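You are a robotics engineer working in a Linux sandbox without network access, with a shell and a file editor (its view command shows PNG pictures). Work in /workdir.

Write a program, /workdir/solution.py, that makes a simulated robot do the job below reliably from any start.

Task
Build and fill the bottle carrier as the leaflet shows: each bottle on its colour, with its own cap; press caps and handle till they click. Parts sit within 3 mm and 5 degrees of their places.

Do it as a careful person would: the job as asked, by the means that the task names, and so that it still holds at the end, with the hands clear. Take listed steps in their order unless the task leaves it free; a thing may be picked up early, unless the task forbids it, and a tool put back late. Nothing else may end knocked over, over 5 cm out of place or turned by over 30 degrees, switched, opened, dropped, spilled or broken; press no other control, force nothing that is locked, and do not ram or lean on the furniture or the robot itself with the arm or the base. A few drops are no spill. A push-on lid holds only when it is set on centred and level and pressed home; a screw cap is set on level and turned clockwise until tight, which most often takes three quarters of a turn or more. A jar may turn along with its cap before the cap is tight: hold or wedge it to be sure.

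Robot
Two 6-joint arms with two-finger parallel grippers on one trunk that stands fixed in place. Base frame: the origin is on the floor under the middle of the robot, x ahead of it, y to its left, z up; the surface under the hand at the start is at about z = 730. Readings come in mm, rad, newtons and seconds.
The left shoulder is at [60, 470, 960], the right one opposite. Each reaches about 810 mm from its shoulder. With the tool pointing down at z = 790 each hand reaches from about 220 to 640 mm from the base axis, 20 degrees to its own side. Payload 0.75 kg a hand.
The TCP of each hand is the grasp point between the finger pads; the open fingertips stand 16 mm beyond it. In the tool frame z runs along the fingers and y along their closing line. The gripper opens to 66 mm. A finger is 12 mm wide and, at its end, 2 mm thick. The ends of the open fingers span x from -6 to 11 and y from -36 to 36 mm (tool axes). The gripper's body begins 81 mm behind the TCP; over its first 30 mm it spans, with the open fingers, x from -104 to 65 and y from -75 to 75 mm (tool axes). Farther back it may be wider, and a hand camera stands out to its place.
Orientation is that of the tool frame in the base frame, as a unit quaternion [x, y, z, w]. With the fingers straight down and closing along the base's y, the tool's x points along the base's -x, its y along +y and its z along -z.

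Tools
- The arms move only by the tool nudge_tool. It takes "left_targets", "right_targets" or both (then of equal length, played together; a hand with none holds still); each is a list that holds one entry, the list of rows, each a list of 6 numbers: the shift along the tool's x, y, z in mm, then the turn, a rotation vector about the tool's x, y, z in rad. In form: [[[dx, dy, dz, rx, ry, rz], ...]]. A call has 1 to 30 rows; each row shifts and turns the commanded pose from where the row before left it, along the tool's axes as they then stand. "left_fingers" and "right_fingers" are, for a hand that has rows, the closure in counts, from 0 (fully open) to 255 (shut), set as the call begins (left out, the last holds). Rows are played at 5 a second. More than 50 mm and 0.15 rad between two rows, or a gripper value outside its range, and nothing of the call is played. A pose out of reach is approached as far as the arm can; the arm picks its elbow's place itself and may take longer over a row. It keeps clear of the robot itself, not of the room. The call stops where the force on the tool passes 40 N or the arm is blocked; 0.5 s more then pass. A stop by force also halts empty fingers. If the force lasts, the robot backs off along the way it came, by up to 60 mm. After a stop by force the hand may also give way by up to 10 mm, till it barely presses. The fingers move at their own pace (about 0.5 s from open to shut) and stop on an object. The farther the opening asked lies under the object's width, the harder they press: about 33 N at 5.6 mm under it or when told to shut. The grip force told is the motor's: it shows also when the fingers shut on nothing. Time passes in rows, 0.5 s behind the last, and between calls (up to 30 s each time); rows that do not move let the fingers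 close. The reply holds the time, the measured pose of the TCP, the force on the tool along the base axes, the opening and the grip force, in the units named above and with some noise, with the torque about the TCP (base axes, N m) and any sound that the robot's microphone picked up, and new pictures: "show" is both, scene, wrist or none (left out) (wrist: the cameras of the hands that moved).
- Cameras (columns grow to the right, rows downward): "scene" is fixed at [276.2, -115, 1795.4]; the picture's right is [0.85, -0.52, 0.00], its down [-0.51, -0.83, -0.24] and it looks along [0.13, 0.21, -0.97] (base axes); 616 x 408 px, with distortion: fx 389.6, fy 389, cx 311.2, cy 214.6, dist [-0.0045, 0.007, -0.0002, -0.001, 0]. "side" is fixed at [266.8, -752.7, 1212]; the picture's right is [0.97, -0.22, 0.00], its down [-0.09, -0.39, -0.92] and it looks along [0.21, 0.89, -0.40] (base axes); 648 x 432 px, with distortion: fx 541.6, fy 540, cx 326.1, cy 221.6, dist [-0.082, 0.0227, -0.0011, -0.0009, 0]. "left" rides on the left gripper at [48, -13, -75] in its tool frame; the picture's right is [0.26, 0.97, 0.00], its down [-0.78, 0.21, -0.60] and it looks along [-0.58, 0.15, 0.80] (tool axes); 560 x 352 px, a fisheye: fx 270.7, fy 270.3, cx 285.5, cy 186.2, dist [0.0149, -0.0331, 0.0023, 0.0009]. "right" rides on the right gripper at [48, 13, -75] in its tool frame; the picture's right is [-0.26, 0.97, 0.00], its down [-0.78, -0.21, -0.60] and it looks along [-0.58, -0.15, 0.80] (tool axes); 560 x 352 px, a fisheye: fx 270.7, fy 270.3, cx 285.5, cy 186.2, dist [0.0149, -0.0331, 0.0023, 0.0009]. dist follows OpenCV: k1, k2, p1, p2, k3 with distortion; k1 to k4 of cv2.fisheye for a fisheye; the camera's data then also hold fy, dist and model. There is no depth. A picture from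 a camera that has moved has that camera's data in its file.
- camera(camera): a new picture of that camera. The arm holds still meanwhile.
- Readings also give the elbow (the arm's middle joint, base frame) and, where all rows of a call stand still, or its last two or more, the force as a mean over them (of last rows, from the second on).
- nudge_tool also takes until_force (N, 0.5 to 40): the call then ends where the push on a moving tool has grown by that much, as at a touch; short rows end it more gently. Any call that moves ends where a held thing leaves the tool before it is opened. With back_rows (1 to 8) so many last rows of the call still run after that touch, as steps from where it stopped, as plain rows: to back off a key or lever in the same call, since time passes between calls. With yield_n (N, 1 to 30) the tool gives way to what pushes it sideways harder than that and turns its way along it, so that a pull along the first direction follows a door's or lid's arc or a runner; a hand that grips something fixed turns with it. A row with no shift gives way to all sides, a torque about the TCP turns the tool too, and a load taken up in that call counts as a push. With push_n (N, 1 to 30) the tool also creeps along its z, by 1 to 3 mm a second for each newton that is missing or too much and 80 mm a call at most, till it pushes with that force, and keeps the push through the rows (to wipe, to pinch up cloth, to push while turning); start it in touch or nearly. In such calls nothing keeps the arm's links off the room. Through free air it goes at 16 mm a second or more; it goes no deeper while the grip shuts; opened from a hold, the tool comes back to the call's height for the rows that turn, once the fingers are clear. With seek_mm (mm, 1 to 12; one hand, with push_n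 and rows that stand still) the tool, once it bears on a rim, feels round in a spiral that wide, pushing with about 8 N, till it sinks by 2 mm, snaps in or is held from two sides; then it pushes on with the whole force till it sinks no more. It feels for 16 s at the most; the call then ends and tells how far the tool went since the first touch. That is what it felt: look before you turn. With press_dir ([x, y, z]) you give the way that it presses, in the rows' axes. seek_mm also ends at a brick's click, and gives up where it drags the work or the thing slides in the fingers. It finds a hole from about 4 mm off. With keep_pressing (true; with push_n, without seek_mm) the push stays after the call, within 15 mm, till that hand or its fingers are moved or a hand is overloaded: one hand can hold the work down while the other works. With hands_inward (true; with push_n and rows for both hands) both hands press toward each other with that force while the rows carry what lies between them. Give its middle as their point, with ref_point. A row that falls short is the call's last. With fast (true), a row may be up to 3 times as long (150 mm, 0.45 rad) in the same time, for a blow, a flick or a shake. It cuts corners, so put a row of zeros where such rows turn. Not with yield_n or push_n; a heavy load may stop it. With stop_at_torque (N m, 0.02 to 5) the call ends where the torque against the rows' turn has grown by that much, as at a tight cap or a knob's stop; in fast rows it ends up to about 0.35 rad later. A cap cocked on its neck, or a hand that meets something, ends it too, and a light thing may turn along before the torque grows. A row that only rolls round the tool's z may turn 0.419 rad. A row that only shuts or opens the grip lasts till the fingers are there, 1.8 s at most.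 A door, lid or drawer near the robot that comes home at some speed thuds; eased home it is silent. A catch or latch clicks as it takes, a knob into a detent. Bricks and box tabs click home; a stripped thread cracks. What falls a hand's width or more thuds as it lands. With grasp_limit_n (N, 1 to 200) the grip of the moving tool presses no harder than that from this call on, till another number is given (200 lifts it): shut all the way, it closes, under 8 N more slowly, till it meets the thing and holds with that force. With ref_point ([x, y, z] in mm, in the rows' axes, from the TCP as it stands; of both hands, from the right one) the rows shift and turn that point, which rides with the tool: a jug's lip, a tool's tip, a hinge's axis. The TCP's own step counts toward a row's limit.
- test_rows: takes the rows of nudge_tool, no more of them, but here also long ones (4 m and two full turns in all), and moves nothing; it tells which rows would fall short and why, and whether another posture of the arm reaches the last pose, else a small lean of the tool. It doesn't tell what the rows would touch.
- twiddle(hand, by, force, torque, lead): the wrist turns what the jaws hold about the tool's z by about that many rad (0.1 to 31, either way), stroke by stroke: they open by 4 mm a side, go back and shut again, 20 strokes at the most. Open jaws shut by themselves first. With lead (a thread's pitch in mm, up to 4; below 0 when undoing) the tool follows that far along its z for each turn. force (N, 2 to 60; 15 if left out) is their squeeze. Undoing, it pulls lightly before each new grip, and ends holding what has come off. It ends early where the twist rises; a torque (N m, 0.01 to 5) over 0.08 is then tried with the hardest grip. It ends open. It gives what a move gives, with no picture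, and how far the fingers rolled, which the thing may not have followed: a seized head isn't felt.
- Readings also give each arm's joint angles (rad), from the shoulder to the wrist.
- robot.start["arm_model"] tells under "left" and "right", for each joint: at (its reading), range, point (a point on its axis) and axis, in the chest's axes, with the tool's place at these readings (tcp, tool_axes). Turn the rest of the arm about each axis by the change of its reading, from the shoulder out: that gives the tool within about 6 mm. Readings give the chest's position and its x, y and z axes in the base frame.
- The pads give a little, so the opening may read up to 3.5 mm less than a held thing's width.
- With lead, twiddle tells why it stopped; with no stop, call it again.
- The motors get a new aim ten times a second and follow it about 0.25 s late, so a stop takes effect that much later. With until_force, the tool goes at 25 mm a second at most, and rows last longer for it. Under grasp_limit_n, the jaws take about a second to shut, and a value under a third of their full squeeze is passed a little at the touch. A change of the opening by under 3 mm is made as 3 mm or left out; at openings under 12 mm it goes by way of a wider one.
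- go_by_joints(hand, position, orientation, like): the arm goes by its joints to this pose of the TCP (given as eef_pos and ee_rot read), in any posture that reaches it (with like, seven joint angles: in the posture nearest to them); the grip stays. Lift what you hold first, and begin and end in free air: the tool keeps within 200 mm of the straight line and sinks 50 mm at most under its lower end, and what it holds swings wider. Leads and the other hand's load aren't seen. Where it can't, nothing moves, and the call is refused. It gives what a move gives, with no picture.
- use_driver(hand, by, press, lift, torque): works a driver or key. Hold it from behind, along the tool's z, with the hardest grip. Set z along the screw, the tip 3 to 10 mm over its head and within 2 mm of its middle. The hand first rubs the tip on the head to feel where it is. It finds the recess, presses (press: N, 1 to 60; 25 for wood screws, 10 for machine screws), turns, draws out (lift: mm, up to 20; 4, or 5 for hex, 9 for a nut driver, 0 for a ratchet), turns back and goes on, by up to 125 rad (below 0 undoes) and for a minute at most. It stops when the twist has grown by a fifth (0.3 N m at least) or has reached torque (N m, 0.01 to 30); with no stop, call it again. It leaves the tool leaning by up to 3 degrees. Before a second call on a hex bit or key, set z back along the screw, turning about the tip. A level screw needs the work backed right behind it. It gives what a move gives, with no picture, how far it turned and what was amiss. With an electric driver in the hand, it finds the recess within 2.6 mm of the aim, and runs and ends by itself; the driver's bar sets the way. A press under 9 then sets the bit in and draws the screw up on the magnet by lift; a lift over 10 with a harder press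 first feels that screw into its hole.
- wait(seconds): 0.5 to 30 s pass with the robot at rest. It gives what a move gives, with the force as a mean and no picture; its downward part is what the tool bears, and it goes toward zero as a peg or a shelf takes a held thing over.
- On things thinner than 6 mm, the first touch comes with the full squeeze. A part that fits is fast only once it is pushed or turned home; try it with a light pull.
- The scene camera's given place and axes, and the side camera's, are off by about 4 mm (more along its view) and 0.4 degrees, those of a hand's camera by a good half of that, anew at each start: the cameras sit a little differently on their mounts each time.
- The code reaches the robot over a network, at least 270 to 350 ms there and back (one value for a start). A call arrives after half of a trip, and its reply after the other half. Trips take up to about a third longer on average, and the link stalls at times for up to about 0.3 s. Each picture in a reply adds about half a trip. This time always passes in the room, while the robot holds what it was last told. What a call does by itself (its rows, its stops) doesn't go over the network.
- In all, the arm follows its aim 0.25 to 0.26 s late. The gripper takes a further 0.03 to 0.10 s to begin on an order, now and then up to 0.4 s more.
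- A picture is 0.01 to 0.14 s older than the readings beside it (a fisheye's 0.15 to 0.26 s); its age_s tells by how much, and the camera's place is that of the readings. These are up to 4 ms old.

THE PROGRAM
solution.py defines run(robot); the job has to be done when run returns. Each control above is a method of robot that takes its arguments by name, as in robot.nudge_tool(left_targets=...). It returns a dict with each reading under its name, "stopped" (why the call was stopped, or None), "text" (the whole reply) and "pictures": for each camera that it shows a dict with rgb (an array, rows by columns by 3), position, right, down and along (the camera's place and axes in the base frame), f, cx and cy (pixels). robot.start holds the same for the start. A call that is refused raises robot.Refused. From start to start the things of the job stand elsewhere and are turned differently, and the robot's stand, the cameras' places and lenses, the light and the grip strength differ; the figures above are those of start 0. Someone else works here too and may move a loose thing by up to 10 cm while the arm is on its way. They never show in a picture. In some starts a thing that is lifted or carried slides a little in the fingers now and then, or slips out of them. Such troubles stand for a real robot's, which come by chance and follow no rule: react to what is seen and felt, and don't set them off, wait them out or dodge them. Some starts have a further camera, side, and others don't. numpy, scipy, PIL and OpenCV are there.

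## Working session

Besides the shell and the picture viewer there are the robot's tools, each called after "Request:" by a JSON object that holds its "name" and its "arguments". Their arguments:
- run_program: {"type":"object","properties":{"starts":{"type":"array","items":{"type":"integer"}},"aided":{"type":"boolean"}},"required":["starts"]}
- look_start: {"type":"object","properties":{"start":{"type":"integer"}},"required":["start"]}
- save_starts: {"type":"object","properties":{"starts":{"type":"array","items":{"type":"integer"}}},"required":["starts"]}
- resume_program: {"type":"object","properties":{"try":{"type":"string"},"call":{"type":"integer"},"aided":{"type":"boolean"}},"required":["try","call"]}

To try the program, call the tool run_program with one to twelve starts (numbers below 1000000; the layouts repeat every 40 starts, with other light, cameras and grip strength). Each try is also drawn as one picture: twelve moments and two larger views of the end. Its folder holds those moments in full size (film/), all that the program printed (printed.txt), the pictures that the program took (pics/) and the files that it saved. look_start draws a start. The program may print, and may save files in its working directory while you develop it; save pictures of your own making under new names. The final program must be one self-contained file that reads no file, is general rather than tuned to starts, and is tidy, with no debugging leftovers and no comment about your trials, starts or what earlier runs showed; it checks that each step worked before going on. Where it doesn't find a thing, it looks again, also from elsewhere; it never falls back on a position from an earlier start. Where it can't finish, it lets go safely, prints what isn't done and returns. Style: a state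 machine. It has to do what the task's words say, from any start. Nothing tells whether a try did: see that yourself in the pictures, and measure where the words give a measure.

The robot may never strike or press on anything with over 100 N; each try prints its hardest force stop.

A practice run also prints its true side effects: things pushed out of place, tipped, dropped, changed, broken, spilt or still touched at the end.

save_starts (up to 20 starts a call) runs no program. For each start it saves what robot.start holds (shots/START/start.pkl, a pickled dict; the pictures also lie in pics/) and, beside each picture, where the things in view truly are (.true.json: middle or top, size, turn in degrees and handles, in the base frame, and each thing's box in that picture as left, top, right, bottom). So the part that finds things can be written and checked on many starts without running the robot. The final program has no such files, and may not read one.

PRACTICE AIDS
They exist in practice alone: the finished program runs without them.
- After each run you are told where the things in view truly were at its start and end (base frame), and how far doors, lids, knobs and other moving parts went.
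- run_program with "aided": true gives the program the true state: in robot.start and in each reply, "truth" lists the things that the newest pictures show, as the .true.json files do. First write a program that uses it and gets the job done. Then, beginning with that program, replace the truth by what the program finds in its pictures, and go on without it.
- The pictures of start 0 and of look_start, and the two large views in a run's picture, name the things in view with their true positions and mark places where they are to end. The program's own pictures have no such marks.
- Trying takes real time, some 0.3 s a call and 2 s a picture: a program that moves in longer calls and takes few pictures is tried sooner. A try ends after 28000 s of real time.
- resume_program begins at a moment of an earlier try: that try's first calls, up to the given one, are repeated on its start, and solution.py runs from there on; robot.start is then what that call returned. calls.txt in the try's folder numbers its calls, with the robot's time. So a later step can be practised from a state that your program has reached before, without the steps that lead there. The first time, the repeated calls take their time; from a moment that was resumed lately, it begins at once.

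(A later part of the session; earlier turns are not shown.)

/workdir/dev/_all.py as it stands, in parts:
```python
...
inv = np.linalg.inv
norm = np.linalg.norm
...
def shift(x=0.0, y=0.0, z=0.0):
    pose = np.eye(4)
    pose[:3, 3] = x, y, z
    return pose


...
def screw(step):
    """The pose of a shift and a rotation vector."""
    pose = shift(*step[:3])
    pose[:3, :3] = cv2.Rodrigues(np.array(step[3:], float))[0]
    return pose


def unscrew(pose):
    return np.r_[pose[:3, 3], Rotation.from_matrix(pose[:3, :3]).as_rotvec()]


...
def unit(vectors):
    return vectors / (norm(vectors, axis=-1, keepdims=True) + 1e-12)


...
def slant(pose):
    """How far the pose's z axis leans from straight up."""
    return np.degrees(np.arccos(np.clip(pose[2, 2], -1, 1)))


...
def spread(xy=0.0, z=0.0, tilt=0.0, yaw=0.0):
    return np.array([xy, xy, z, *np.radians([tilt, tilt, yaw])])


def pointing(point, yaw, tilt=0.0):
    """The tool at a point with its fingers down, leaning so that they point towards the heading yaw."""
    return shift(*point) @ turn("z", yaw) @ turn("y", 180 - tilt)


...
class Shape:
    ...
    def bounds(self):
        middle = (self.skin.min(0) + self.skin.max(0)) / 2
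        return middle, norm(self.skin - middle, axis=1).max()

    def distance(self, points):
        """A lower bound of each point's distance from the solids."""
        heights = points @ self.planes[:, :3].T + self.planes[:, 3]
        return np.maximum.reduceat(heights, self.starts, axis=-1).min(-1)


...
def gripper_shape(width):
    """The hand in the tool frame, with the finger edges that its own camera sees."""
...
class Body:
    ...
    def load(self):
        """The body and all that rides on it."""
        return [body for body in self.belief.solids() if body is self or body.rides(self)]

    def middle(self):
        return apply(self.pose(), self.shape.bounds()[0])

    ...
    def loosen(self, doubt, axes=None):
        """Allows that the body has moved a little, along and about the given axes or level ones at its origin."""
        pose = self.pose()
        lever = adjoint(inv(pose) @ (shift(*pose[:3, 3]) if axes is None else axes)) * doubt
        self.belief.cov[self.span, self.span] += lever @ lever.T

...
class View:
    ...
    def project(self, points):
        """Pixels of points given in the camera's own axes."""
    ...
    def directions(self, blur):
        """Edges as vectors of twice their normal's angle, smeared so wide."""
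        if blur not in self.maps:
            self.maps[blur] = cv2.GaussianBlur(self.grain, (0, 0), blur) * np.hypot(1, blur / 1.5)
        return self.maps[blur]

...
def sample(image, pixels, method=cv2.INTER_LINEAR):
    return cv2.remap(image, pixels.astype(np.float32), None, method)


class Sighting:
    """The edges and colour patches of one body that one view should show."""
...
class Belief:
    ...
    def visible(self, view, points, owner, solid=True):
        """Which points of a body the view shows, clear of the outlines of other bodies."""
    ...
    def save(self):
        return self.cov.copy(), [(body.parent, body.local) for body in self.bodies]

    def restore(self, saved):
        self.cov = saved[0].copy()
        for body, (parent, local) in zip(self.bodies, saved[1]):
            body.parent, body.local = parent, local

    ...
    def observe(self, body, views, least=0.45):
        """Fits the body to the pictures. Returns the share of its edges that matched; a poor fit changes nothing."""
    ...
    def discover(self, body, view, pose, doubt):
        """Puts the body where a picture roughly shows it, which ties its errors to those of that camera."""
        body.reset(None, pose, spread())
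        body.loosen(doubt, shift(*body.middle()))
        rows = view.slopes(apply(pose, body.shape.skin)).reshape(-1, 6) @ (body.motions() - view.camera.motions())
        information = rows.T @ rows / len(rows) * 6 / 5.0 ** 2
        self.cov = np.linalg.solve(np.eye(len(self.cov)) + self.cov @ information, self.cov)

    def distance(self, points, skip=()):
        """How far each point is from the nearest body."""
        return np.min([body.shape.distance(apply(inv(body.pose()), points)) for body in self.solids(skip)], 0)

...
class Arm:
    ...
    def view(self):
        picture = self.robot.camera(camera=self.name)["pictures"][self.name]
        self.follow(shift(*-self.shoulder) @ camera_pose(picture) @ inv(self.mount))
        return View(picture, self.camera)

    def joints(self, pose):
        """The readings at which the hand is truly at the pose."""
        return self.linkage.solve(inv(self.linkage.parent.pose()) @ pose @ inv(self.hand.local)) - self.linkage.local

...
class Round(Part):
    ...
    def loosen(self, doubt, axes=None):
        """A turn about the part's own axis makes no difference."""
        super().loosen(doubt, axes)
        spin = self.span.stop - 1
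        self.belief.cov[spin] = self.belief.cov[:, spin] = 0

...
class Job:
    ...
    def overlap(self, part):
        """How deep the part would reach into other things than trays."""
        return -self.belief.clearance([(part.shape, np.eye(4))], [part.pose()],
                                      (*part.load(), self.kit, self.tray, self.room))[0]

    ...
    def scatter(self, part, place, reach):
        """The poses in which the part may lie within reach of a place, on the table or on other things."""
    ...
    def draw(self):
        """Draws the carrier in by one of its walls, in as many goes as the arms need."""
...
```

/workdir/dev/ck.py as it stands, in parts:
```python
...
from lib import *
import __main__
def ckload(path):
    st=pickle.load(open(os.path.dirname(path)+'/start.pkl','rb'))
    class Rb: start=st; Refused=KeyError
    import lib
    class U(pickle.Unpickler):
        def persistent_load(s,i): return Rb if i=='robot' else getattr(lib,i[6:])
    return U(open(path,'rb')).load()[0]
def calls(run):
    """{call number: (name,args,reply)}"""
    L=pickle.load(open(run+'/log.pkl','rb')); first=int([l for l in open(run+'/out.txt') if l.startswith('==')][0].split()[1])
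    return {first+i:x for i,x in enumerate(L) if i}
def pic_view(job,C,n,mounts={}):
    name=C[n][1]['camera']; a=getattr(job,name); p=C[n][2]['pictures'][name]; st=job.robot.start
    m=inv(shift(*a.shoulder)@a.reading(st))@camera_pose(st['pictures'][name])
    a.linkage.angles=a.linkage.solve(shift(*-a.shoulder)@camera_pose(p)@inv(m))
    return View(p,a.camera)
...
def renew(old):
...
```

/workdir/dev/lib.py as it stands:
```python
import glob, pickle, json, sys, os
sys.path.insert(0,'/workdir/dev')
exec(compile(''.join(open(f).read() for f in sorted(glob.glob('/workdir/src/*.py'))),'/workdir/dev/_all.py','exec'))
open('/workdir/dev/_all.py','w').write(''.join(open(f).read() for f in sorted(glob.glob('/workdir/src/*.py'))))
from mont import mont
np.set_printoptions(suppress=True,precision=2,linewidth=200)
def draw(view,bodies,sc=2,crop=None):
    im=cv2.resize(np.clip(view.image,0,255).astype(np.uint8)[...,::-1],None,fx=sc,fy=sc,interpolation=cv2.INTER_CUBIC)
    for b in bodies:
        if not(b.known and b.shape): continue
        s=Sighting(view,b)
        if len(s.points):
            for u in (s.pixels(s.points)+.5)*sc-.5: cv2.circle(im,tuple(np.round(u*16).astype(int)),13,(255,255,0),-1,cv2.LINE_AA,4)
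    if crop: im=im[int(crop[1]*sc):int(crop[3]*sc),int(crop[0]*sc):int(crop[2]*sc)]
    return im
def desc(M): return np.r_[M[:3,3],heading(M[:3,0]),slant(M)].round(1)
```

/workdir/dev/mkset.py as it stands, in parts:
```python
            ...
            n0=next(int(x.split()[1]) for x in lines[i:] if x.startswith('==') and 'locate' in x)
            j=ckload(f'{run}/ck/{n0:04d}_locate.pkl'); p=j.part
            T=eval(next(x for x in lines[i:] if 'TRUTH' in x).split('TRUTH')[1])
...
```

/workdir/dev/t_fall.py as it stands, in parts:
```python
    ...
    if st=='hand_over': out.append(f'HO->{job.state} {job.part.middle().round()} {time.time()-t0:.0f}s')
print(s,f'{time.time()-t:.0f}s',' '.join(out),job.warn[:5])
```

View /tmp/m.png

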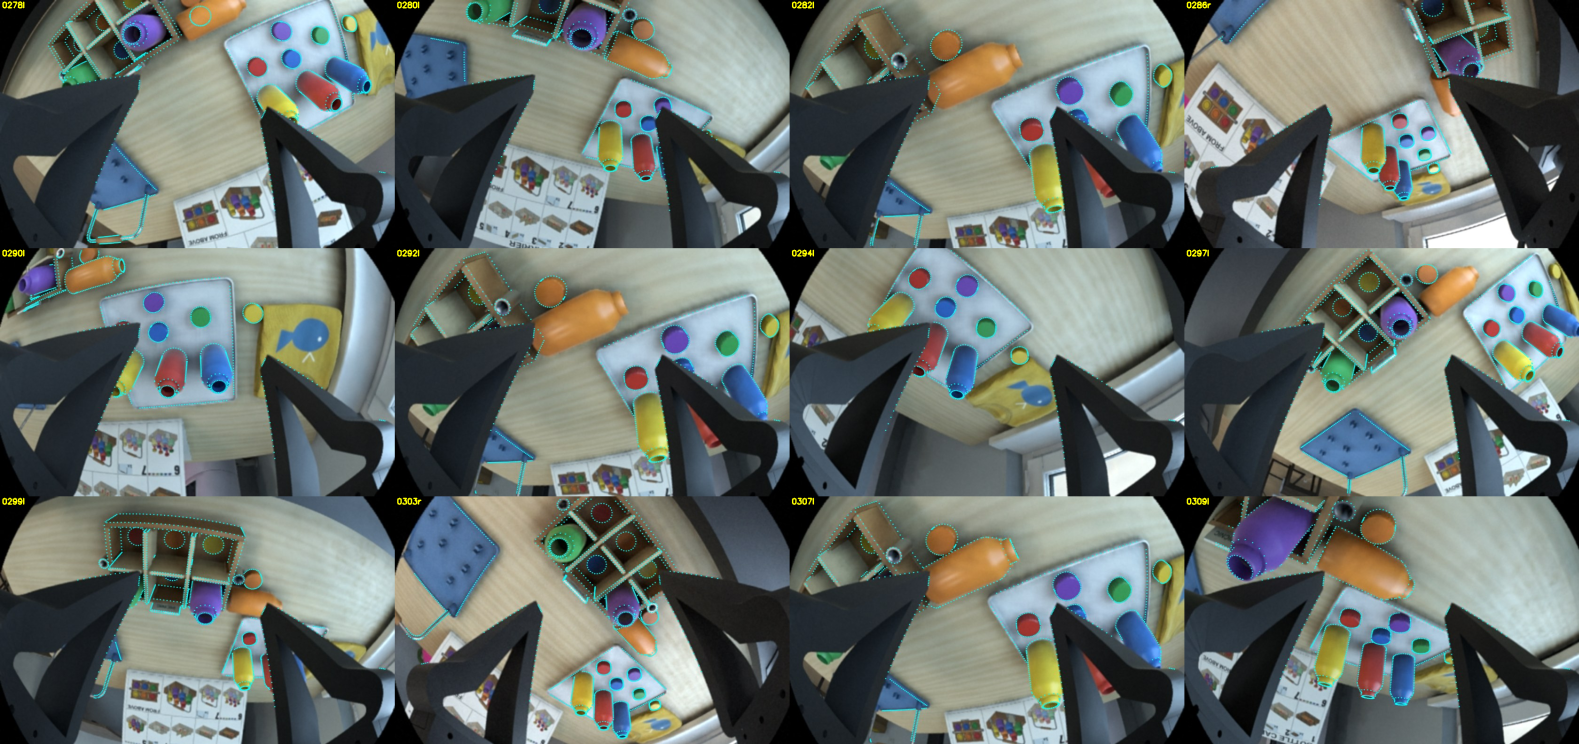

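```bash
cd /workdir/dev; cat > x_rum.py <<'EOF'
from ck import *
import time
def placed(points, poses):
    return points @ poses[:, :3, :3].swapaxes(1, 2) + poses[:, None, :3, 3]
def sketch(shape, eyes, count):
    """for many eyes in the shape's own frame"""
    stride=max(1,(len(shape.edges)+2*len(shape.tubes))//count)
    e,t=shape.edges[::stride].astype(np.float32),shape.tubes[::stride].astype(np.float32)
    side=unit(np.cross(t[:,3:6],eyes[:,None]-t[:,:3]))
    pts=[np.broadcast_to(e[:,:3],(len(eyes),len(e),3))]+[t[:,:3]+s*t[:,6:7]*side for s in(-1,1)]
    dirs=[np.broadcast_to(e[:,3:6],(len(eyes),len(e),3))]+[t[:,3:6]+s*t[:,7:]*side for s in(-1,1)]
    return np.concatenate(pts,1),np.concatenate(dirs,1)
SAT=float(os.environ.get('SAT',.35)); WC=float(os.environ.get('WC',.3))
def suits(shape,view,poses,blur,count,smooth):
    out=[]
    back=inv(view.camera.pose()).astype(np.float32)
    for f in range(0,len(poses),8000):
        P=back@poses[f:f+8000]
        eyes=-np.einsum('kji,kj->ki',P[:,:3,:3],P[:,:3,3])
        pts,dirs=sketch(shape,eyes,count)
        px=view.project(placed(pts,P)); x,y=np.moveaxis(unit(view.project(placed(pts+dirs,P))-px),-1,0)
        a=(sample(view.directions(blur),px)*np.dstack([y*y-x*x,-2*x*y])).sum(2)
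        tot=np.clip(a,-.1,SAT).mean(1)
        for colour,points,weight in shape.patches:
            tot+=WC*weight*sample(smooth[colour],view.project(placed(points,P))).mean(1)
        out.append(tot)
    return np.concatenate(out)
def facing(part,view,poses):
    if isinstance(part,Round): return np.ones(len(poses))
    mid=placed(part.shape.bounds()[0][None],poses)[:,0]
    return abs((unit(mid-view.camera.pose()[:3,3])*poses[:,:3,1]).sum(1))
def nms(shape,poses,merit,count,dist):
    marks=placed(np.r_[shape.skin[::len(shape.skin)//4],[(0,0,30)]],poses) if shape.colour is None else placed(np.array([(0,0,0),(0,0,shape.skin[:,2].max()+20.)]),poses)
    merit=merit.copy(); found=[]
    while len(found)<count and merit.max(initial=0)>0:
        i=merit.argmax(); found.append(i); merit[norm(marks-marks[i],axis=2).max(1)<dist]=0
    return found
def cands(job,part,view,place,reach,c):
    shape=part.shape; B=job.belief; mid,rad=shape.bounds()
    smooth={colour: cv2.GaussianBlur(view.colour(colour),(0,0),2) for colour,_,_ in shape.patches}
    poses=job.scatter(part,np.asarray(place),reach); n0=len(poses)
    M=placed(mid[None],poses)[:,0]
    ok=np.concatenate([B.visible(view,m,part,solid=False) for m in np.array_split(M,len(M)//20000+1)])&(facing(part,view,poses)>.3)
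    poses=poses[ok]
    if not len(poses): return []
    merit=suits(shape,view,poses,3.5,28,smooth)
    top=np.argsort(-merit)[:20000]; poses,merit=poses[top],merit[top]
    poses=poses[nms(shape,poses,merit,int(os.environ.get('K',200)),rad/4)]
    d0=norm(placed(mid[None],poses)[:,0]-c,axis=1)
    for blur,size in((3.5,1),(3.5,.6),(2,.4),(2,.25),(2,.15)):
        st=B.random.standard_normal((len(poses),60,6))*size*np.array([6,6,6,.14,.14,.14]); st[:,0]=0
        D=np.tile(np.eye(4,dtype=np.float32),(st.size//6,1,1)); D[:,:3,:3]=Rotation.from_rotvec(st.reshape(-1,6)[:,3:]).as_matrix(); D[:,:3,3]=st.reshape(-1,6)[:,:3]+mid-D[:,:3,:3]@mid
        T=poses[:,None]@D.reshape(-1,60,4,4)
        m=suits(shape,view,T.reshape(-1,4,4),blur,60,smooth).reshape(-1,60)
        poses,merit=T[np.arange(len(T)),m.argmax(1)],m.max(1)
    sk=shape.skin[::max(1,len(shape.skin)//24)]
    pen=B.distance(placed(sk,poses).reshape(-1,3),(part,)).reshape(len(poses),-1).min(1)
    core=placed(.7*sk+.3*mid,poses).reshape(-1,3)
    ex=B.visible(view,core,part,solid=False).reshape(len(poses),-1).mean(1)
    merit=merit*(pen>-14)*(pen<20)*(facing(part,view,poses)>.25)*(ex>.5)
    f=nms(shape,poses,merit,8,rad/5)
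    d=norm(placed(mid[None],poses[f])[:,0]-c,axis=1)
    print(f'    n {n0} coarse rank',np.flatnonzero(d0<15)[:3],'fine',' '.join(f'{m:.2f}/{x:.0f}' for m,x in zip(merit[f],d)))
    return poses[f]
def rummage(job,part,view,place,reach,c):
    B=job.belief; part.local=None; cleared=B.save(); res=[]
    for pose in cands(job,part,view,place,reach,c):
        B.discover(part,view,screw(unscrew(pose.astype(float))),spread(8,8,5,5))
        B.observe(part,[view]); part.loosen(part.shake,shift(*part.middle())); q=B.observe(part,[view],0) or 0
        n=len(Sighting(view,part).points)
        res.append((q,n,job.overlap(part),facing(part,view,part.pose()[None])[0],norm(part.middle()-c),slant(part.pose()),part.pose())); B.restore(cleared)
    return res
if __name__=='__main__':
    S=pickle.load(open('set.pkl','rb')); CC={}; ims=[]
    for k in eval(sys.argv[1]):
        run,n0,n,name,c,tilt,d=S[k]
        if run not in CC: CC={run:calls(run)}
        j=renew(ckload(f'{run}/ck/{n0:04d}_locate.pkl')); p=j.part; v=pic_view(j,CC[run],n); a=getattr(j,v.camera.name)
        a.hand.shape=gripper_shape(66.); a.fellow.linkage.angles=a.fellow.joints(pointing((300,330*a.fellow.side,1000),-30*a.fellow.side))
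        j.belief.observe(j.carrier,[v],.7)
        print(k,run[-2:],n,name,c,tilt,d); t=time.time()
        res=rummage(j,p,v,c+np.random.default_rng(k).uniform(-1,1,3)*(60 if d>260 else 10),240 if d>260 else 40,c)
        res.sort(key=lambda r:-r[1]*(2*r[0]-1))
        print(f'    {time.time()-t:.0f}s',' | '.join(f'q{q:.2f} n{n} o{o:.0f} f{f:.1f} d{e:.0f} s{s:.0f}' for q,n,o,f,e,s,_ in res[:4]))
        if res: p.local=res[0][-1]
        cv2.imwrite(f'/tmp/k{k:02d}.png',draw(v,[p],1.5))
EOF
export OMP_NUM_THREADS=1; (python -u x_rum.py "[0,1,7,8,26,27,29,45,63,64]" > /tmp/a.txt 2>&1 & python -u x_rum.py "[71,76,66,9,10,20,47,48,50,58,62]" > /tmp/b.txt 2>&1; wait); cat /tmp/a.txt /tmp/b.txt
```

```text
0 23 142 short divider [ 373. -188.  745.] 91 336
    n 1038528 coarse rank [ 1  3 12] fine 0.33/14 0.33/15 0.33/2 0.33/8 0.31/208 0.31/24 0.30/200 0.30/33
    10s q1.00 n133 o-32 f1.0 d3 s91 | q1.00 n133 o-32 f1.0 d3 s92 | q1.00 n133 o-32 f1.0 d2 s91 | q0.99 n134 o-33 f1.0 d4 s92
1 23 145 short divider [ 373. -188.  745.] 91 460
    n 1132704 coarse rank [] fine 0.33/245 0.32/279 0.31/249 0.31/251 0.30/264 0.30/251 0.30/252 0.30/272
    16s q0.91 n139 o-55 f0.6 d279 s98 | q0.92 n129 o3 f0.4 d246 s13 | q0.94 n119 o3 f0.4 d248 s12 | q0.87 n114 o2 f0.9 d253 s135
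7 24 114 short divider [ 506. -146.  763.] 74 321
    n 1120608 coarse rank [38 39 45] fine 0.34/12 0.33/10 0.33/210 0.33/6 0.33/16 0.32/223 0.32/18 0.31/24
    14s q0.90 n163 o1 f1.0 d7 s94 | q0.94 n129 o4 f0.0 d202 s19 | q1.00 n105 o2 f0.9 d6 s72 | q1.00 n104 o2 f0.9 d7 s73
8 24 118 short divider [ 506. -146.  763.] 74 311
    n 1103544 coarse rank [23] fine 0.33/252 0.32/26 0.32/236 0.32/14 0.32/20 0.32/210 0.32/191 0.31/203
    12s q0.97 n103 o1 f0.7 d9 s73 | q0.96 n105 o1 f0.7 d10 s73 | q0.96 n104 o2 f0.7 d7 s74 | q0.82 n74 o1 f0.7 d244 s90
26 26 122 short divider [ 525. -108.  766.] 0 329
    n 1067904 coarse rank [] fine 0.33/187 0.33/198 0.31/207 0.31/214 0.30/216 0.30/215 0.30/260 0.30/244
    14s q0.75 n166 o-2 f0.8 d239 s86 | q0.68 n118 o4 f0.1 d189 s157 | q0.64 n126 o3 f0.1 d197 s10 | q0.67 n51 o3 f0.8 d210 s90
27 26 124 short divider [ 525. -108.  766.] 0 332
    n 1048248 coarse rank [161] fine 0.31/55 0.30/221 0.30/59 0.30/16 0.29/224 0.29/210 0.29/213 0.29/210
    11s q1.00 n57 o2 f0.4 d49 s4 | q0.71 n139 o-8 f0.9 d211 s113 | q0.65 n84 o3 f0.9 d220 s117 | q0.70 n61 o1 f1.0 d212 s96
29 26 146 short divider [ 525. -108.  766.] 0 284
    n 1076328 coarse rank [] fine 0.30/145 0.29/166 0.29/154 0.29/168 0.29/158 0.29/150 0.28/203 0.27/276
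    10s q0.65 n69 o2 f0.7 d170 s82 | q0.57 n84 o-60 f0.2 d273 s35 | q0.55 n92 o0 f0.8 d162 s113 | q0.48 n136 o5 f0.3 d204 s25
45 27 96 long divider [436. -96. 763.] 46 328
    n 1205496 coarse rank [] fine 0.30/230 0.30/234 0.29/224 0.29/244 0.28/234 0.28/240 0.28/199 0.28/239
    12s q0.66 n144 o-1 f0.7 d199 s98 | q0.52 n154 o4 f0.3 d233 s141 | q0.51 n172 o-6 f0.2 d220 s145 | q0.47 n147 o3 f0.3 d239 s36
63 29 119 short divider [ 418. -120.  742.] 109 336
    n 1164672 coarse rank [ 24  50 122] fine 0.33/235 0.33/210 0.32/204 0.32/9 0.32/253 0.31/8 0.30/129 0.30/139
    11s q0.99 n155 o-14 f0.9 d7 s110 | q0.98 n157 o-14 f0.9 d7 s111 | q0.70 n132 o3 f0.1 d251 s138 | q0.63 n142 o4 f0.2 d213 s30
64 29 122 short divider [ 418. -120.  742.] 109 401
    n 1026648 coarse rank [] fine 0.32/107 0.32/121 0.31/120 0.31/95 0.31/99 0.31/186 0.30/104 0.29/187
    13s q0.90 n170 o-2 f0.5 d117 s1 | q0.86 n170 o-7 f0.5 d110 s2 | q0.86 n170 o-11 f0.5 d104 s3 | q0.84 n170 o-14 f0.5 d99 s3
71 30 94 long divider [452. -42. 732.] 90 333
    n 1333152 coarse rank [17] fine 0.34/12 0.32/9 0.30/267 0.30/261 0.30/225 0.30/27 0.30/252 0.28/226
    14s q0.89 n243 o1 f0.0 d218 s135 | q0.84 n200 o-27 f0.9 d5 s91 | q0.83 n175 o1 f0.0 d246 s46 | q0.88 n147 o2 f0.1 d253 s139
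76 30 136 long divider [452. -42. 732.] 90 324
    n 1203552 coarse rank [] fine 0.31/293 0.30/278 0.29/266 0.28/200 0.27/250 0.27/230 0.27/240 0.26/107
    12s q0.72 n161 o3 f0.6 d284 s86 | q0.68 n187 o-9 f0.5 d260 s92 | q0.69 n124 o6 f0.7 d296 s86 | q0.55 n192 o-12 f0.6 d236 s100
66 29 127 short divider [ 418. -120.  742.] 109 344
    n 1024056 coarse rank [ 98 138] fine 0.32/85 0.32/93 0.31/85 0.31/83 0.30/109 0.30/103 0.30/14 0.30/7
    12s q0.80 n163 o-14 f0.8 d8 s110 | q0.80 n115 o-14 f0.8 d11 s109 | q0.47 n152 o1 f0.3 d84 s151 | q0.47 n152 o-12 f0.2 d90 s25
9 25 270 purple bottle [475.  88. 755.] 90 223
    n 4672 coarse rank [0 1 3] fine 0.39/8 0.38/5 0.38/21 0.38/17 0.37/9 0.37/13 0.37/7 0.37/18
    2s q0.74 n111 o-15 f1.0 d16 s91 | q0.80 n88 o-28 f1.0 d5 s86 | q0.73 n109 o-15 f1.0 d16 s91 | q0.77 n89 o-28 f1.0 d5 s86
10 25 272 purple bottle [475.  88. 755.] 90 337
    n 354707 coarse rank [ 21  23 137] fine 0.38/13 0.38/11 0.38/26 0.38/27 0.38/44 0.37/18 0.37/24 0.36/34
    6s q0.79 n102 o-18 f1.0 d13 s84 | q0.77 n100 o-18 f1.0 d13 s84 | q0.73 n101 o-18 f1.0 d13 s83 | q0.64 n116 o-39 f1.0 d28 s45
20 25 396 yellow bottle [535. 109. 755.] 90 218
    n 5256 coarse rank [0 1 2] fine 0.35/4 0.35/4 0.34/8 0.34/6 0.34/10 0.33/17 0.33/3 0.33/35
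    2s q0.88 n106 o-47 f1.0 d3 s88 | q0.85 n106 o-47 f1.0 d3 s88 | q0.66 n116 o-52 f1.0 d3 s92 | q0.65 n116 o-54 f1.0 d2 s93
47 28 280 orange bottle [380. 165. 754.] 90 313
    n 376680 coarse rank [0 1 2] fine 0.41/13 0.41/13 0.40/15 0.39/17 0.39/24 0.39/27 0.38/28 0.37/27
    6s q0.80 n84 o20 f1.0 d9 s75 | q0.60 n83 o19 f1.0 d12 s97 | q0.58 n81 o16 f1.0 d14 s90 | q0.56 n79 o20 f1.0 d12 s97
48 28 282 orange bottle [380. 165. 754.] 90 214
    n 8614 coarse rank [5 7 8] fine 0.43/16 0.43/9 0.42/9 0.39/23 0.39/15 0.38/14 0.38/26 0.37/29
    2s q0.86 n108 o18 f1.0 d9 s92 | q0.85 n107 o18 f1.0 d8 s92 | q0.85 n106 o19 f1.0 d9 s92 | q0.79 n106 o15 f1.0 d6 s92
50 28 292 orange bottle [380. 165. 754.] 90 211
    n 7884 coarse rank [0 3 8] fine 0.42/13 0.41/7 0.39/19 0.38/27 0.38/25 0.37/30 0.37/22 0.36/12
    2s q0.88 n107 o19 f1.0 d9 s92 | q0.85 n109 o18 f1.0 d9 s92 | q0.73 n104 o-4 f1.0 d20 s92 | q0.66 n98 o11 f1.0 d7 s94
58 28 419 red bottle [502.  17. 755.] 90 356
    n 328573 coarse rank [ 2  4 10] fine 0.43/23 0.41/18 0.41/11 0.41/31 0.40/29 0.40/22 0.40/32 0.40/13
    6s q0.81 n114 o-50 f1.0 d8 s96 | q0.78 n117 o-50 f1.0 d7 s96 | q0.72 n116 o-52 f1.0 d8 s94 | q0.72 n109 o-40 f1.0 d10 s68
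62 28 566 orange cap [334. 160. 738.] 0 338
    n 470214 coarse rank [0 1 2] fine 0.53/15 0.53/14 0.53/14 0.53/12 0.53/14 0.53/11 0.53/11 0.53/12
    7s q0.98 n54 o-22 f1.0 d12 s14 | q1.00 n44 o-22 f1.0 d11 s16 | q1.00 n42 o-22 f1.0 d7 s9 | q1.00 n41 o-22 f1.0 d7 s20
```

```bash
cd /workdir; wc -l src/*.py; cat src/a_geometry.py src/b_shapes.py
```

```text
   112 src/a_geometry.py
   292 src/b_shapes.py
   364 src/c_belief.py
   406 src/d_arm.py
   237 src/e_parts.py
   798 src/f_job.py
  2209 total
"""Builds and fills the bottle carrier with two arms.

The arms' readings are a few degrees off, so one Kalman filter holds the joint offsets, the camera mounts and the
poses of all things, and every picture refines it by fitting the things' edges. A state machine draws the carrier to
where both arms reach it and then takes the parts through the leaflet's steps, checking each before it goes on.
Lengths are in mm, angles in degrees unless they are joint angles, and poses are 4 x 4 matrices.
"""
import re
from contextlib import contextmanager
from functools import lru_cache
from itertools import pairwise, product

import cv2
import numpy as np
from scipy.spatial import ConvexHull
from scipy.spatial.transform import Rotation

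TABLE = 730.0
COLOURS = ("red", "orange", "yellow", "green", "blue", "purple")
HUES = {"red": (0, 10), "orange": (26, 9), "yellow": (54, 10), "green": (138, 28), "blue": (216, 14),
        "purple": (265, 16), "wood": (31, 12)}
inv = np.linalg.inv
norm = np.linalg.norm


# ---------------------------------------------------------------------------------------------------- poses

def shift(x=0.0, y=0.0, z=0.0):
    pose = np.eye(4)
    pose[:3, 3] = x, y, z
    return pose


def turn(axis, degrees):
    i, j = {"x": (1, 2), "y": (2, 0), "z": (0, 1)}[axis]
    pose = np.eye(4)
    pose[i, i] = pose[j, j] = np.cos(np.radians(degrees))
    pose[j, i] = np.sin(np.radians(degrees))
    pose[i, j] = -pose[j, i]
    return pose


def screw(step):
    """The pose of a shift and a rotation vector."""
    pose = shift(*step[:3])
    pose[:3, :3] = cv2.Rodrigues(np.array(step[3:], float))[0]
    return pose


def unscrew(pose):
    return np.r_[pose[:3, 3], Rotation.from_matrix(pose[:3, :3]).as_rotvec()]


def apply(pose, points):
    return np.asarray(points, float) @ pose[:3, :3].T + pose[:3, 3]


def adjoint(pose):
    """Takes a small motion in the pose's own axes to the same motion in its parent's."""
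    out = np.zeros((6, 6))
    out[:3, :3] = out[3:, 3:] = pose[:3, :3]
    out[:3, 3:] = np.cross(pose[:3, 3], pose[:3, :3].T).T
    return out


def unit(vectors):
    return vectors / (norm(vectors, axis=-1, keepdims=True) + 1e-12)


def wrap(degrees):
    return (degrees + 180) % 360 - 180


def heading(vector):
    return np.degrees(np.arctan2(vector[1], vector[0]))


def slant(pose):
    """How far the pose's z axis leans from straight up."""
    return np.degrees(np.arccos(np.clip(pose[2, 2], -1, 1)))


def gap(a, b):
    """The distance and the angle between two poses."""
    step = unscrew(inv(a) @ b)
    return norm(step[:3]), np.degrees(norm(step[3:]))


def between(a, b, step):
    """Poses on the straight way from a to b."""
    distance, angle = gap(a, b)
    count = int(max(distance / step, angle / min(7.5, step / 2))) + 1
    return [a @ screw(unscrew(inv(a) @ b) * (i + 1) / count) for i in range(count)]


def spread(xy=0.0, z=0.0, tilt=0.0, yaw=0.0):
    return np.array([xy, xy, z, *np.radians([tilt, tilt, yaw])])


def pointing(point, yaw, tilt=0.0):
    """The tool at a point with its fingers down, leaning so that they point towards the heading yaw."""
    return shift(*point) @ turn("z", yaw) @ turn("y", 180 - tilt)


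def fingertips(point, yaw, tilt=0.0, beyond=0.0):
    """Like pointing, with the middle of the fingertips at the point or so far beyond it."""
    return pointing(point, yaw, tilt) @ shift(-2.5, 0, beyond - 16.9)


def upright(pose, height):
    """The pose stood upright at a height."""
    return shift(*pose[:2, 3], height) @ turn("z", heading(pose[:3, 0]))


# ---------------------------------------------------------------------------------------------------- shapes

def circle(centre, radius, count):
    angles = (np.arange(count) + 0.5) * 2 * np.pi / count
    return np.asarray(centre, float) + radius * np.c_[np.cos(angles), np.sin(angles), 0 * angles]


def along(a, b, step, trim=1.5):
    """Points on a line, as fractions of it."""
    length = norm(np.subtract(b, a))
    count = max(2, round(length / step))
    trim = min(trim / length, 0.25)
    return trim + (np.arange(count)[:, None] + 0.5) / count * (1 - 2 * trim)


class Shape:
    """What a thing shows in a picture (edges, outlines of round parts, colours) and the convex solids it fills."""

    def __init__(self, colour=None):
        self.colour = colour
        self.edges = np.zeros((0, 9))
        self.tubes = np.zeros((0, 8))
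        self.planes = np.zeros((0, 4))
        self.starts = []
        self.skin = np.zeros((0, 3))
        self.patches = []
        self.sketch = np.zeros((0, 6))

    def line(self, a, b, step=5.0):
        run = np.subtract(b, a, dtype=float)
        points = a + along(a, b, step) * run
        self.edges = np.r_[self.edges, np.c_[points, np.tile(unit(run), (len(points), 1)), 0 * points]]

    def loop(self, corners, step=5.0):
        for a, b in zip(corners, np.roll(corners, 1, 0)):
            self.line(a, b, step)

    def ring(self, centre, radius, count=24, rounded=False):
        """A circular edge. A rounded one shows only where it is the outline."""
        points = circle(centre, radius, count)
        outward = (points - centre) / radius
        self.edges = np.r_[self.edges, np.c_[points, np.cross([0, 0, 1], outward), rounded * outward]]

    def tube(self, a, b, radius_a, radius_b, step=5.0):
        run = np.subtract(b, a, dtype=float)
        t = along(a, b, step, 0.5)
        rows = np.c_[a + t * run, np.tile(unit(run), (len(t), 1)), radius_a + t * (radius_b - radius_a),
                     0 * t + (radius_b - radius_a) / norm(run)]
        self.tubes = np.r_[self.tubes, rows]

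    def solid(self, corners):
        corners = np.asarray(corners, float)
        hull = ConvexHull(corners)
        self.starts.append(len(self.planes))
        self.planes = np.r_[self.planes, np.unique(hull.equations.round(4), axis=0)]
        pairs = {tuple(sorted(pair)) for face in hull.simplices for pair in zip(face, np.roll(face, 1))}
        skin = [corners]
        for a, b in corners[np.array(sorted(pairs))]:
            skin.append(np.linspace(a, b, min(int(norm(b - a) / 14), 20) + 2)[1:-1])
        skin = np.vstack(skin)
        self.skin = np.r_[self.skin, skin[np.unique(np.round(skin / 4), axis=0, return_index=True)[1]]]

    def box(self, low, high):
        self.solid(list(product(*zip(low, high))))

    def barrel(self, x, y, profile):
        self.solid(np.vstack([circle((x, y, z), radius, 12) for z, radius in profile]))

    def patch(self, colour, points, weight):
        """Points that show the colour, or with a negative weight points that should not."""
        self.patches.append((colour, np.asarray(points, float), weight))

    def trace(self, corners, step):
        """A rough outline, by which a thing without a colour of its own is searched for."""
        for a, b in pairwise(np.asarray(corners, float)):
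            points = a + along(a, b, step) * (b - a)
            self.sketch = np.r_[self.sketch, np.c_[points, np.tile(unit(b - a), (len(points), 1))]]

    def outline(self, eye):
        """Points on the edges as seen from the eye, and the edges' directions there."""
        centre, axis, radius, slope = self.tubes[:, :3], self.tubes[:, 3:6], self.tubes[:, 6:7], self.tubes[:, 7:]
        rise = ((eye - centre) * axis).sum(1, keepdims=True)
        toward = eye - centre - rise * axis
        cosine = (radius + slope * rise) / (norm(toward, axis=1, keepdims=True) + 1e-9)
        seen = abs(cosine[:, 0]) < 0.9
        sideways = np.cross(axis, unit(toward)) * np.sqrt(np.maximum(1 - cosine ** 2, 0))
        sights = eye - self.edges[:, :3]
        edges = self.edges[(sights * self.edges[:, 6:]).sum(1) * sights[:, 2] <= 0]
        points, directions = [edges[:, :3]], [edges[:, 3:6]]
        for side in (-1, 1):
            outward = cosine * unit(toward) + side * sideways
            points.append((centre + radius * outward)[seen])
            directions.append(unit(axis + slope * outward)[seen])
        return np.vstack(points), np.vstack(directions)

    def hides(self, eye, points, margin):
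        """Which points lie behind the solids, grown by the margin."""
        at_eye = self.planes[:, :3] @ eye + self.planes[:, 3] - margin
        change = (points - eye) @ self.planes[:, :3].T + 1e-9
        crossing = -at_eye / change
        enter = np.maximum.reduceat(np.where(change < 0, crossing, 0), self.starts, axis=1)
        leave = np.minimum.reduceat(np.where(change > 0, crossing, 1), self.starts, axis=1)
        return ((enter < np.minimum(leave, 1)) & (enter > 0)).any(1)

    def bounds(self):
        middle = (self.skin.min(0) + self.skin.max(0)) / 2
        return middle, norm(self.skin - middle, axis=1).max()

    def distance(self, points):
        """A lower bound of each point's distance from the solids."""
        heights = points @ self.planes[:, :3].T + self.planes[:, 3]
        return np.maximum.reduceat(heights, self.starts, axis=-1).min(-1)


def rectangle(x, y, z):
    return np.array([(x[0], y[0], z), (x[1], y[0], z), (x[1], y[1], z), (x[0], y[1], z)], float)


def field(x, y, z, count):
    return [(a, b, z) for a in np.linspace(*x, count[0]) for b in np.linspace(*y, count[1])]


FLOOR, WALL_TOP, WALL_X, WALL_Y, WALL = 7.2, 49.7, 94.0, 64.0, 7.6
DOTS = {colour: (64.0 * (i % 3 - 1), 33.0 if i < 3 else -33.0) for i, colour in enumerate(COLOURS)}
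SOCKET_X = 110.5


def carrier_shape():
    """The origin is under the middle of the dots, x is the long way and the plate's holder is at -y."""
    shape = Shape()
    x, y = WALL_X + WALL, WALL_Y + WALL
    for z in (FLOOR, WALL_TOP):
        shape.loop(rectangle((-WALL_X, WALL_X), (-WALL_Y, WALL_Y), z), 6)
    for z in (0, WALL_TOP):
        shape.loop(rectangle((-x, x), (-y, y), z), 6)
    for corner in rectangle((-x, x), (-y, y), 0):
        shape.line(corner, corner + [0, 0, WALL_TOP])
    for colour, dot in DOTS.items():
        shape.ring((*dot, FLOOR), 16.9)
        shape.patch(colour, circle((*dot, FLOOR), 9, 5), 1 / 6)
        shape.patch(colour, circle((*dot, FLOOR), 25, 6), -1 / 9)
    shape.patch("wood", field((-32, 32), (-33, 33), FLOOR, (2, 3)), 0.2)
    shape.box((-x, -y, 0), (x, y, FLOOR))
    shape.box((-28, -81, 7), (28, -y, 37))
    for side in (-1, 1):
        shape.box((-x, side * WALL_Y, 0), (x, side * y, WALL_TOP))
        shape.box((side * WALL_X, -y, 0), (side * x, y, WALL_TOP))
        shape.ring((side * SOCKET_X, 0, 50), 9, 16)
        shape.barrel(side * SOCKET_X, 0, [(15, 9), (50, 9)])
    return shape


def board_shape(length, thickness, height, slots=(), slot_span=(0, 0)):
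    """The origin is the middle of the lower edge."""
    shape = Shape()
    x, y = (-length / 2, length / 2), (-thickness / 2, thickness / 2)
    for z in (0, height):
        shape.loop(rectangle(x, y, z), 4)
    for corner in rectangle(x, y, 0):
        shape.line(corner, corner + [0, 0, height], 3)
    for slot in slots:
        shape.edges = shape.edges[(abs(shape.edges[:, 0] - slot) > 7) | (abs(shape.edges[:, 2] - slot_span[0]) > 30)]
        for side, face in product((-3, 3), y):
            shape.line((slot + side, face, slot_span[0]), (slot + side, face, slot_span[1]), 4)
    shape.box((x[0], y[0], 0), (x[1], y[1], height))
    shape.trace(rectangle(x, (0, height), 0)[[0, 1, 2, 3, 0]][:, [0, 2, 1]], (length + height) / 12)
    return shape


def plate_shape():
    """Both faces show a dot below the name."""
    shape = board_shape(50, 4, 58)
    for face in (-2, 2):
        shape.loop(circle((0, 22.2, face), 8.7, 10)[:, [0, 2, 1]])
    shape.patch("orange", circle((0, 22.2, 0), 4, 4)[:, [0, 2, 1]], 0.6)
    shape.patch("orange", circle((0, 22.2, 0), 17, 6)[:, [0, 2, 1]], -0.6)
    return shape


BOTTLE = ((0, 25.0), (78, 25.05), (83, 24.0), (88, 21.4), (96, 16.4))
NECK_RADIUS, BOTTLE_TOP = 13.5, 106.0


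def bottle_shape(colour):
    shape = Shape(colour)
    for (low, low_radius), (high, high_radius) in pairwise(BOTTLE):
        shape.tube((0, 0, low), (0, 0, high), low_radius, high_radius, 4)
    shape.tube((0, 0, 97), (0, 0, BOTTLE_TOP - 2), NECK_RADIUS, NECK_RADIUS, 2.5)
    shape.ring((0, 0, 0), 25, 32)
    shape.ring((0, 0, BOTTLE[-1][0]), BOTTLE[-1][1], 16)
    shape.ring((0, 0, BOTTLE_TOP), 12.4, 24, rounded=True)
    shape.ring((0, 0, BOTTLE_TOP), 11, 28)
    shape.barrel(0, 0, BOTTLE)
    shape.barrel(0, 0, [(95, NECK_RADIUS), (BOTTLE_TOP - 2, NECK_RADIUS), (BOTTLE_TOP - 0.2, 12.4)])
    inside = [circle((0, 0, z), radius, 6) for z, radius in ((25, 18), (50, 18), (78, 18), (98, 10))]
    shape.patch(colour, np.vstack(inside), 1)
    shape.patch(colour, np.r_[circle((0, 0, 115), 45, 8), circle((0, 0, -5), 45, 8)], -0.8)
    return shape


CAP_RADIUS, CAP_TOP = 17.3, 15.5


def cap_shape(colour):
    shape = Shape(colour)
    shape.ring((0, 0, CAP_TOP - 0.1), 16.7, 40, rounded=True)
    shape.ring((0, 0, 0), CAP_RADIUS - 0.2, 32)
    shape.tube((0, 0, 0), (0, 0, CAP_TOP - 1), CAP_RADIUS, CAP_RADIUS, 3)
    shape.barrel(0, 0, [(0, CAP_RADIUS), (CAP_TOP - 2, CAP_RADIUS), (CAP_TOP - 0.1, 16.7)])
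    shape.patch(colour, np.r_[circle((0, 0, CAP_TOP), 12, 8), circle((0, 0, 5), 12, 8)], 1)
    shape.patch(colour, circle((0, 0, 8), 30, 12), -1)
    return shape


HANDLE_HEIGHT = 148.0


def handle_shape():
    """The origin is midway between the ends of the legs."""
    shape = Shape()
    rod, bend, grip = 3.7, 27.0, 9.4
    arc = np.radians(np.linspace(0, 90, 5))
    for side in (-1, 1):
        knee = np.c_[side * (SOCKET_X - bend + bend * np.cos(arc)), 0 * arc, HANDLE_HEIGHT - bend + bend * np.sin(arc)]
        for a, b in pairwise([(side * SOCKET_X, 0, 0), *knee, (side * 50, 0, HANDLE_HEIGHT)]):
            shape.tube(a, b, rod, rod)
            shape.solid([np.add(end, corner) for end in (a, b) for corner in np.r_[np.eye(3), -np.eye(3)] * rod])
    shape.tube((-46, 0, HANDLE_HEIGHT), (46, 0, HANDLE_HEIGHT), grip, grip, 4)
    shape.solid([(x, u, HANDLE_HEIGHT + v) for x in (-50, 50) for u, v, _ in circle((0, 0, 0), grip, 8)])
    shape.patch("wood", field((-40, 40), (0, 0), HANDLE_HEIGHT, (7, 1)), 0.3)
    half = np.array([(SOCKET_X, 0, 0), (SOCKET_X, 0, HANDLE_HEIGHT - 16), (SOCKET_X - 16, 0, HANDLE_HEIGHT)])
    shape.trace(np.r_[half, half[::-1] * [-1, 1, 1]], 22)
    return shape


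TRAY_FLOOR, TRAY_RIM = 6.0, 13.8


def tray_shape(x, y, colour=None):
    shape = Shape(colour)
    shape.loop(rectangle(x, y, TRAY_RIM), 6)
    corner_gap = norm(shape.edges[:, None, :3] - rectangle(x, y, TRAY_RIM), axis=2).min(1)
    shape.edges = shape.edges[corner_gap > 12]
    shape.box((x[0] + 3, y[0] + 3, 0), (x[1] - 3, y[1] - 3, TRAY_FLOOR - 2.5))
    for end, inward in ((0, 4), (1, -4)):
        shape.box((x[end], y[0], 4), (x[end] + inward, y[1], TRAY_RIM))
        shape.box((x[0], y[end], 4), (x[1], y[end] + inward, TRAY_RIM))
    return shape


def kit_shape():
    """The blue tray. The origin is under the middle of the long divider."""
    shape = tray_shape((-128.5, 128.5), (-144, 82.5), "blue")
    shape.patch("blue", field((-115, 115), (-132, 70), TRAY_FLOOR, (7, 7)), 1)
    shape.patch("blue", np.r_[field((-145, 145), (-135, 75), TRAY_FLOOR, (2, 6)),
                              field((-120, 120), (-160, 100), TRAY_FLOOR, (6, 2))], -1)
    for side in (-1, 1):
        shape.barrel(side * SOCKET_X, 54.5, [(5, 9), (31, 9)])
    return shape


def room_shape():
    """The table, the robot's own stand and the leaflet that leans beyond the work."""
    shape = Shape()
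    shape.box((-500, -1000, TABLE - 300), (1000, 1000, TABLE - 2.5))
    shape.box((-500, -700, TABLE - 1), (178, 700, 833))
    shape.solid([(x, y, z) for y in (-700, 700) for x, z in ((712, TABLE), (1000, TABLE), (860, TABLE + 300))])
    shape.skin = shape.skin[:1]
    return shape


@lru_cache(maxsize=None)
def gripper_shape(width):
    """The hand in the tool frame, with the finger edges that its own camera sees."""
    shape = Shape()
    for side in (-1, 1):
        def finger(x, y, z):
            return x, side * (width / 2 + y), z
        shape.line(finger(-2.6, 0.15, 15), finger(-19.6, 4.95, -31), 3)
        shape.line(finger(7.8, 3.75, 15), finger(14, 17.25, -16), 3)
        shape.line(finger(-1.6, 0.15, 16.9), finger(6.8, 0.15, 16.9), 1.5)
        shape.tube(finger(19.25, 17, -48.15), finger(19.25, 25, -48.15), 7.4, 7.4, 2)
        sections = ((16.9, -2, 7.4, 0, 2.5), (-33, -20.4, 17.3, 5.2, 24.5), (-72, -30, 17, 7, 27))
        shape.solid([finger(x, y, z) for z, x0, x1, y0, y1 in sections for x in (x0, x1) for y in (y0, y1)])
        shape.solid([finger(19.25 + u, y, -48.15 + v) for u, v, _ in circle((0, 0, 0), 7.4, 8) for y in (6, 27)])
    shape.box((-22, -76, -97), (22, 76, -72))
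    shape.box((-118, -26, -136), (-40, 26, -92))
    shape.box((-40, -35, -215), (35, 35, -97))
    shape.box((22, -24, -90), (63, 24, -68))
    return shape
```

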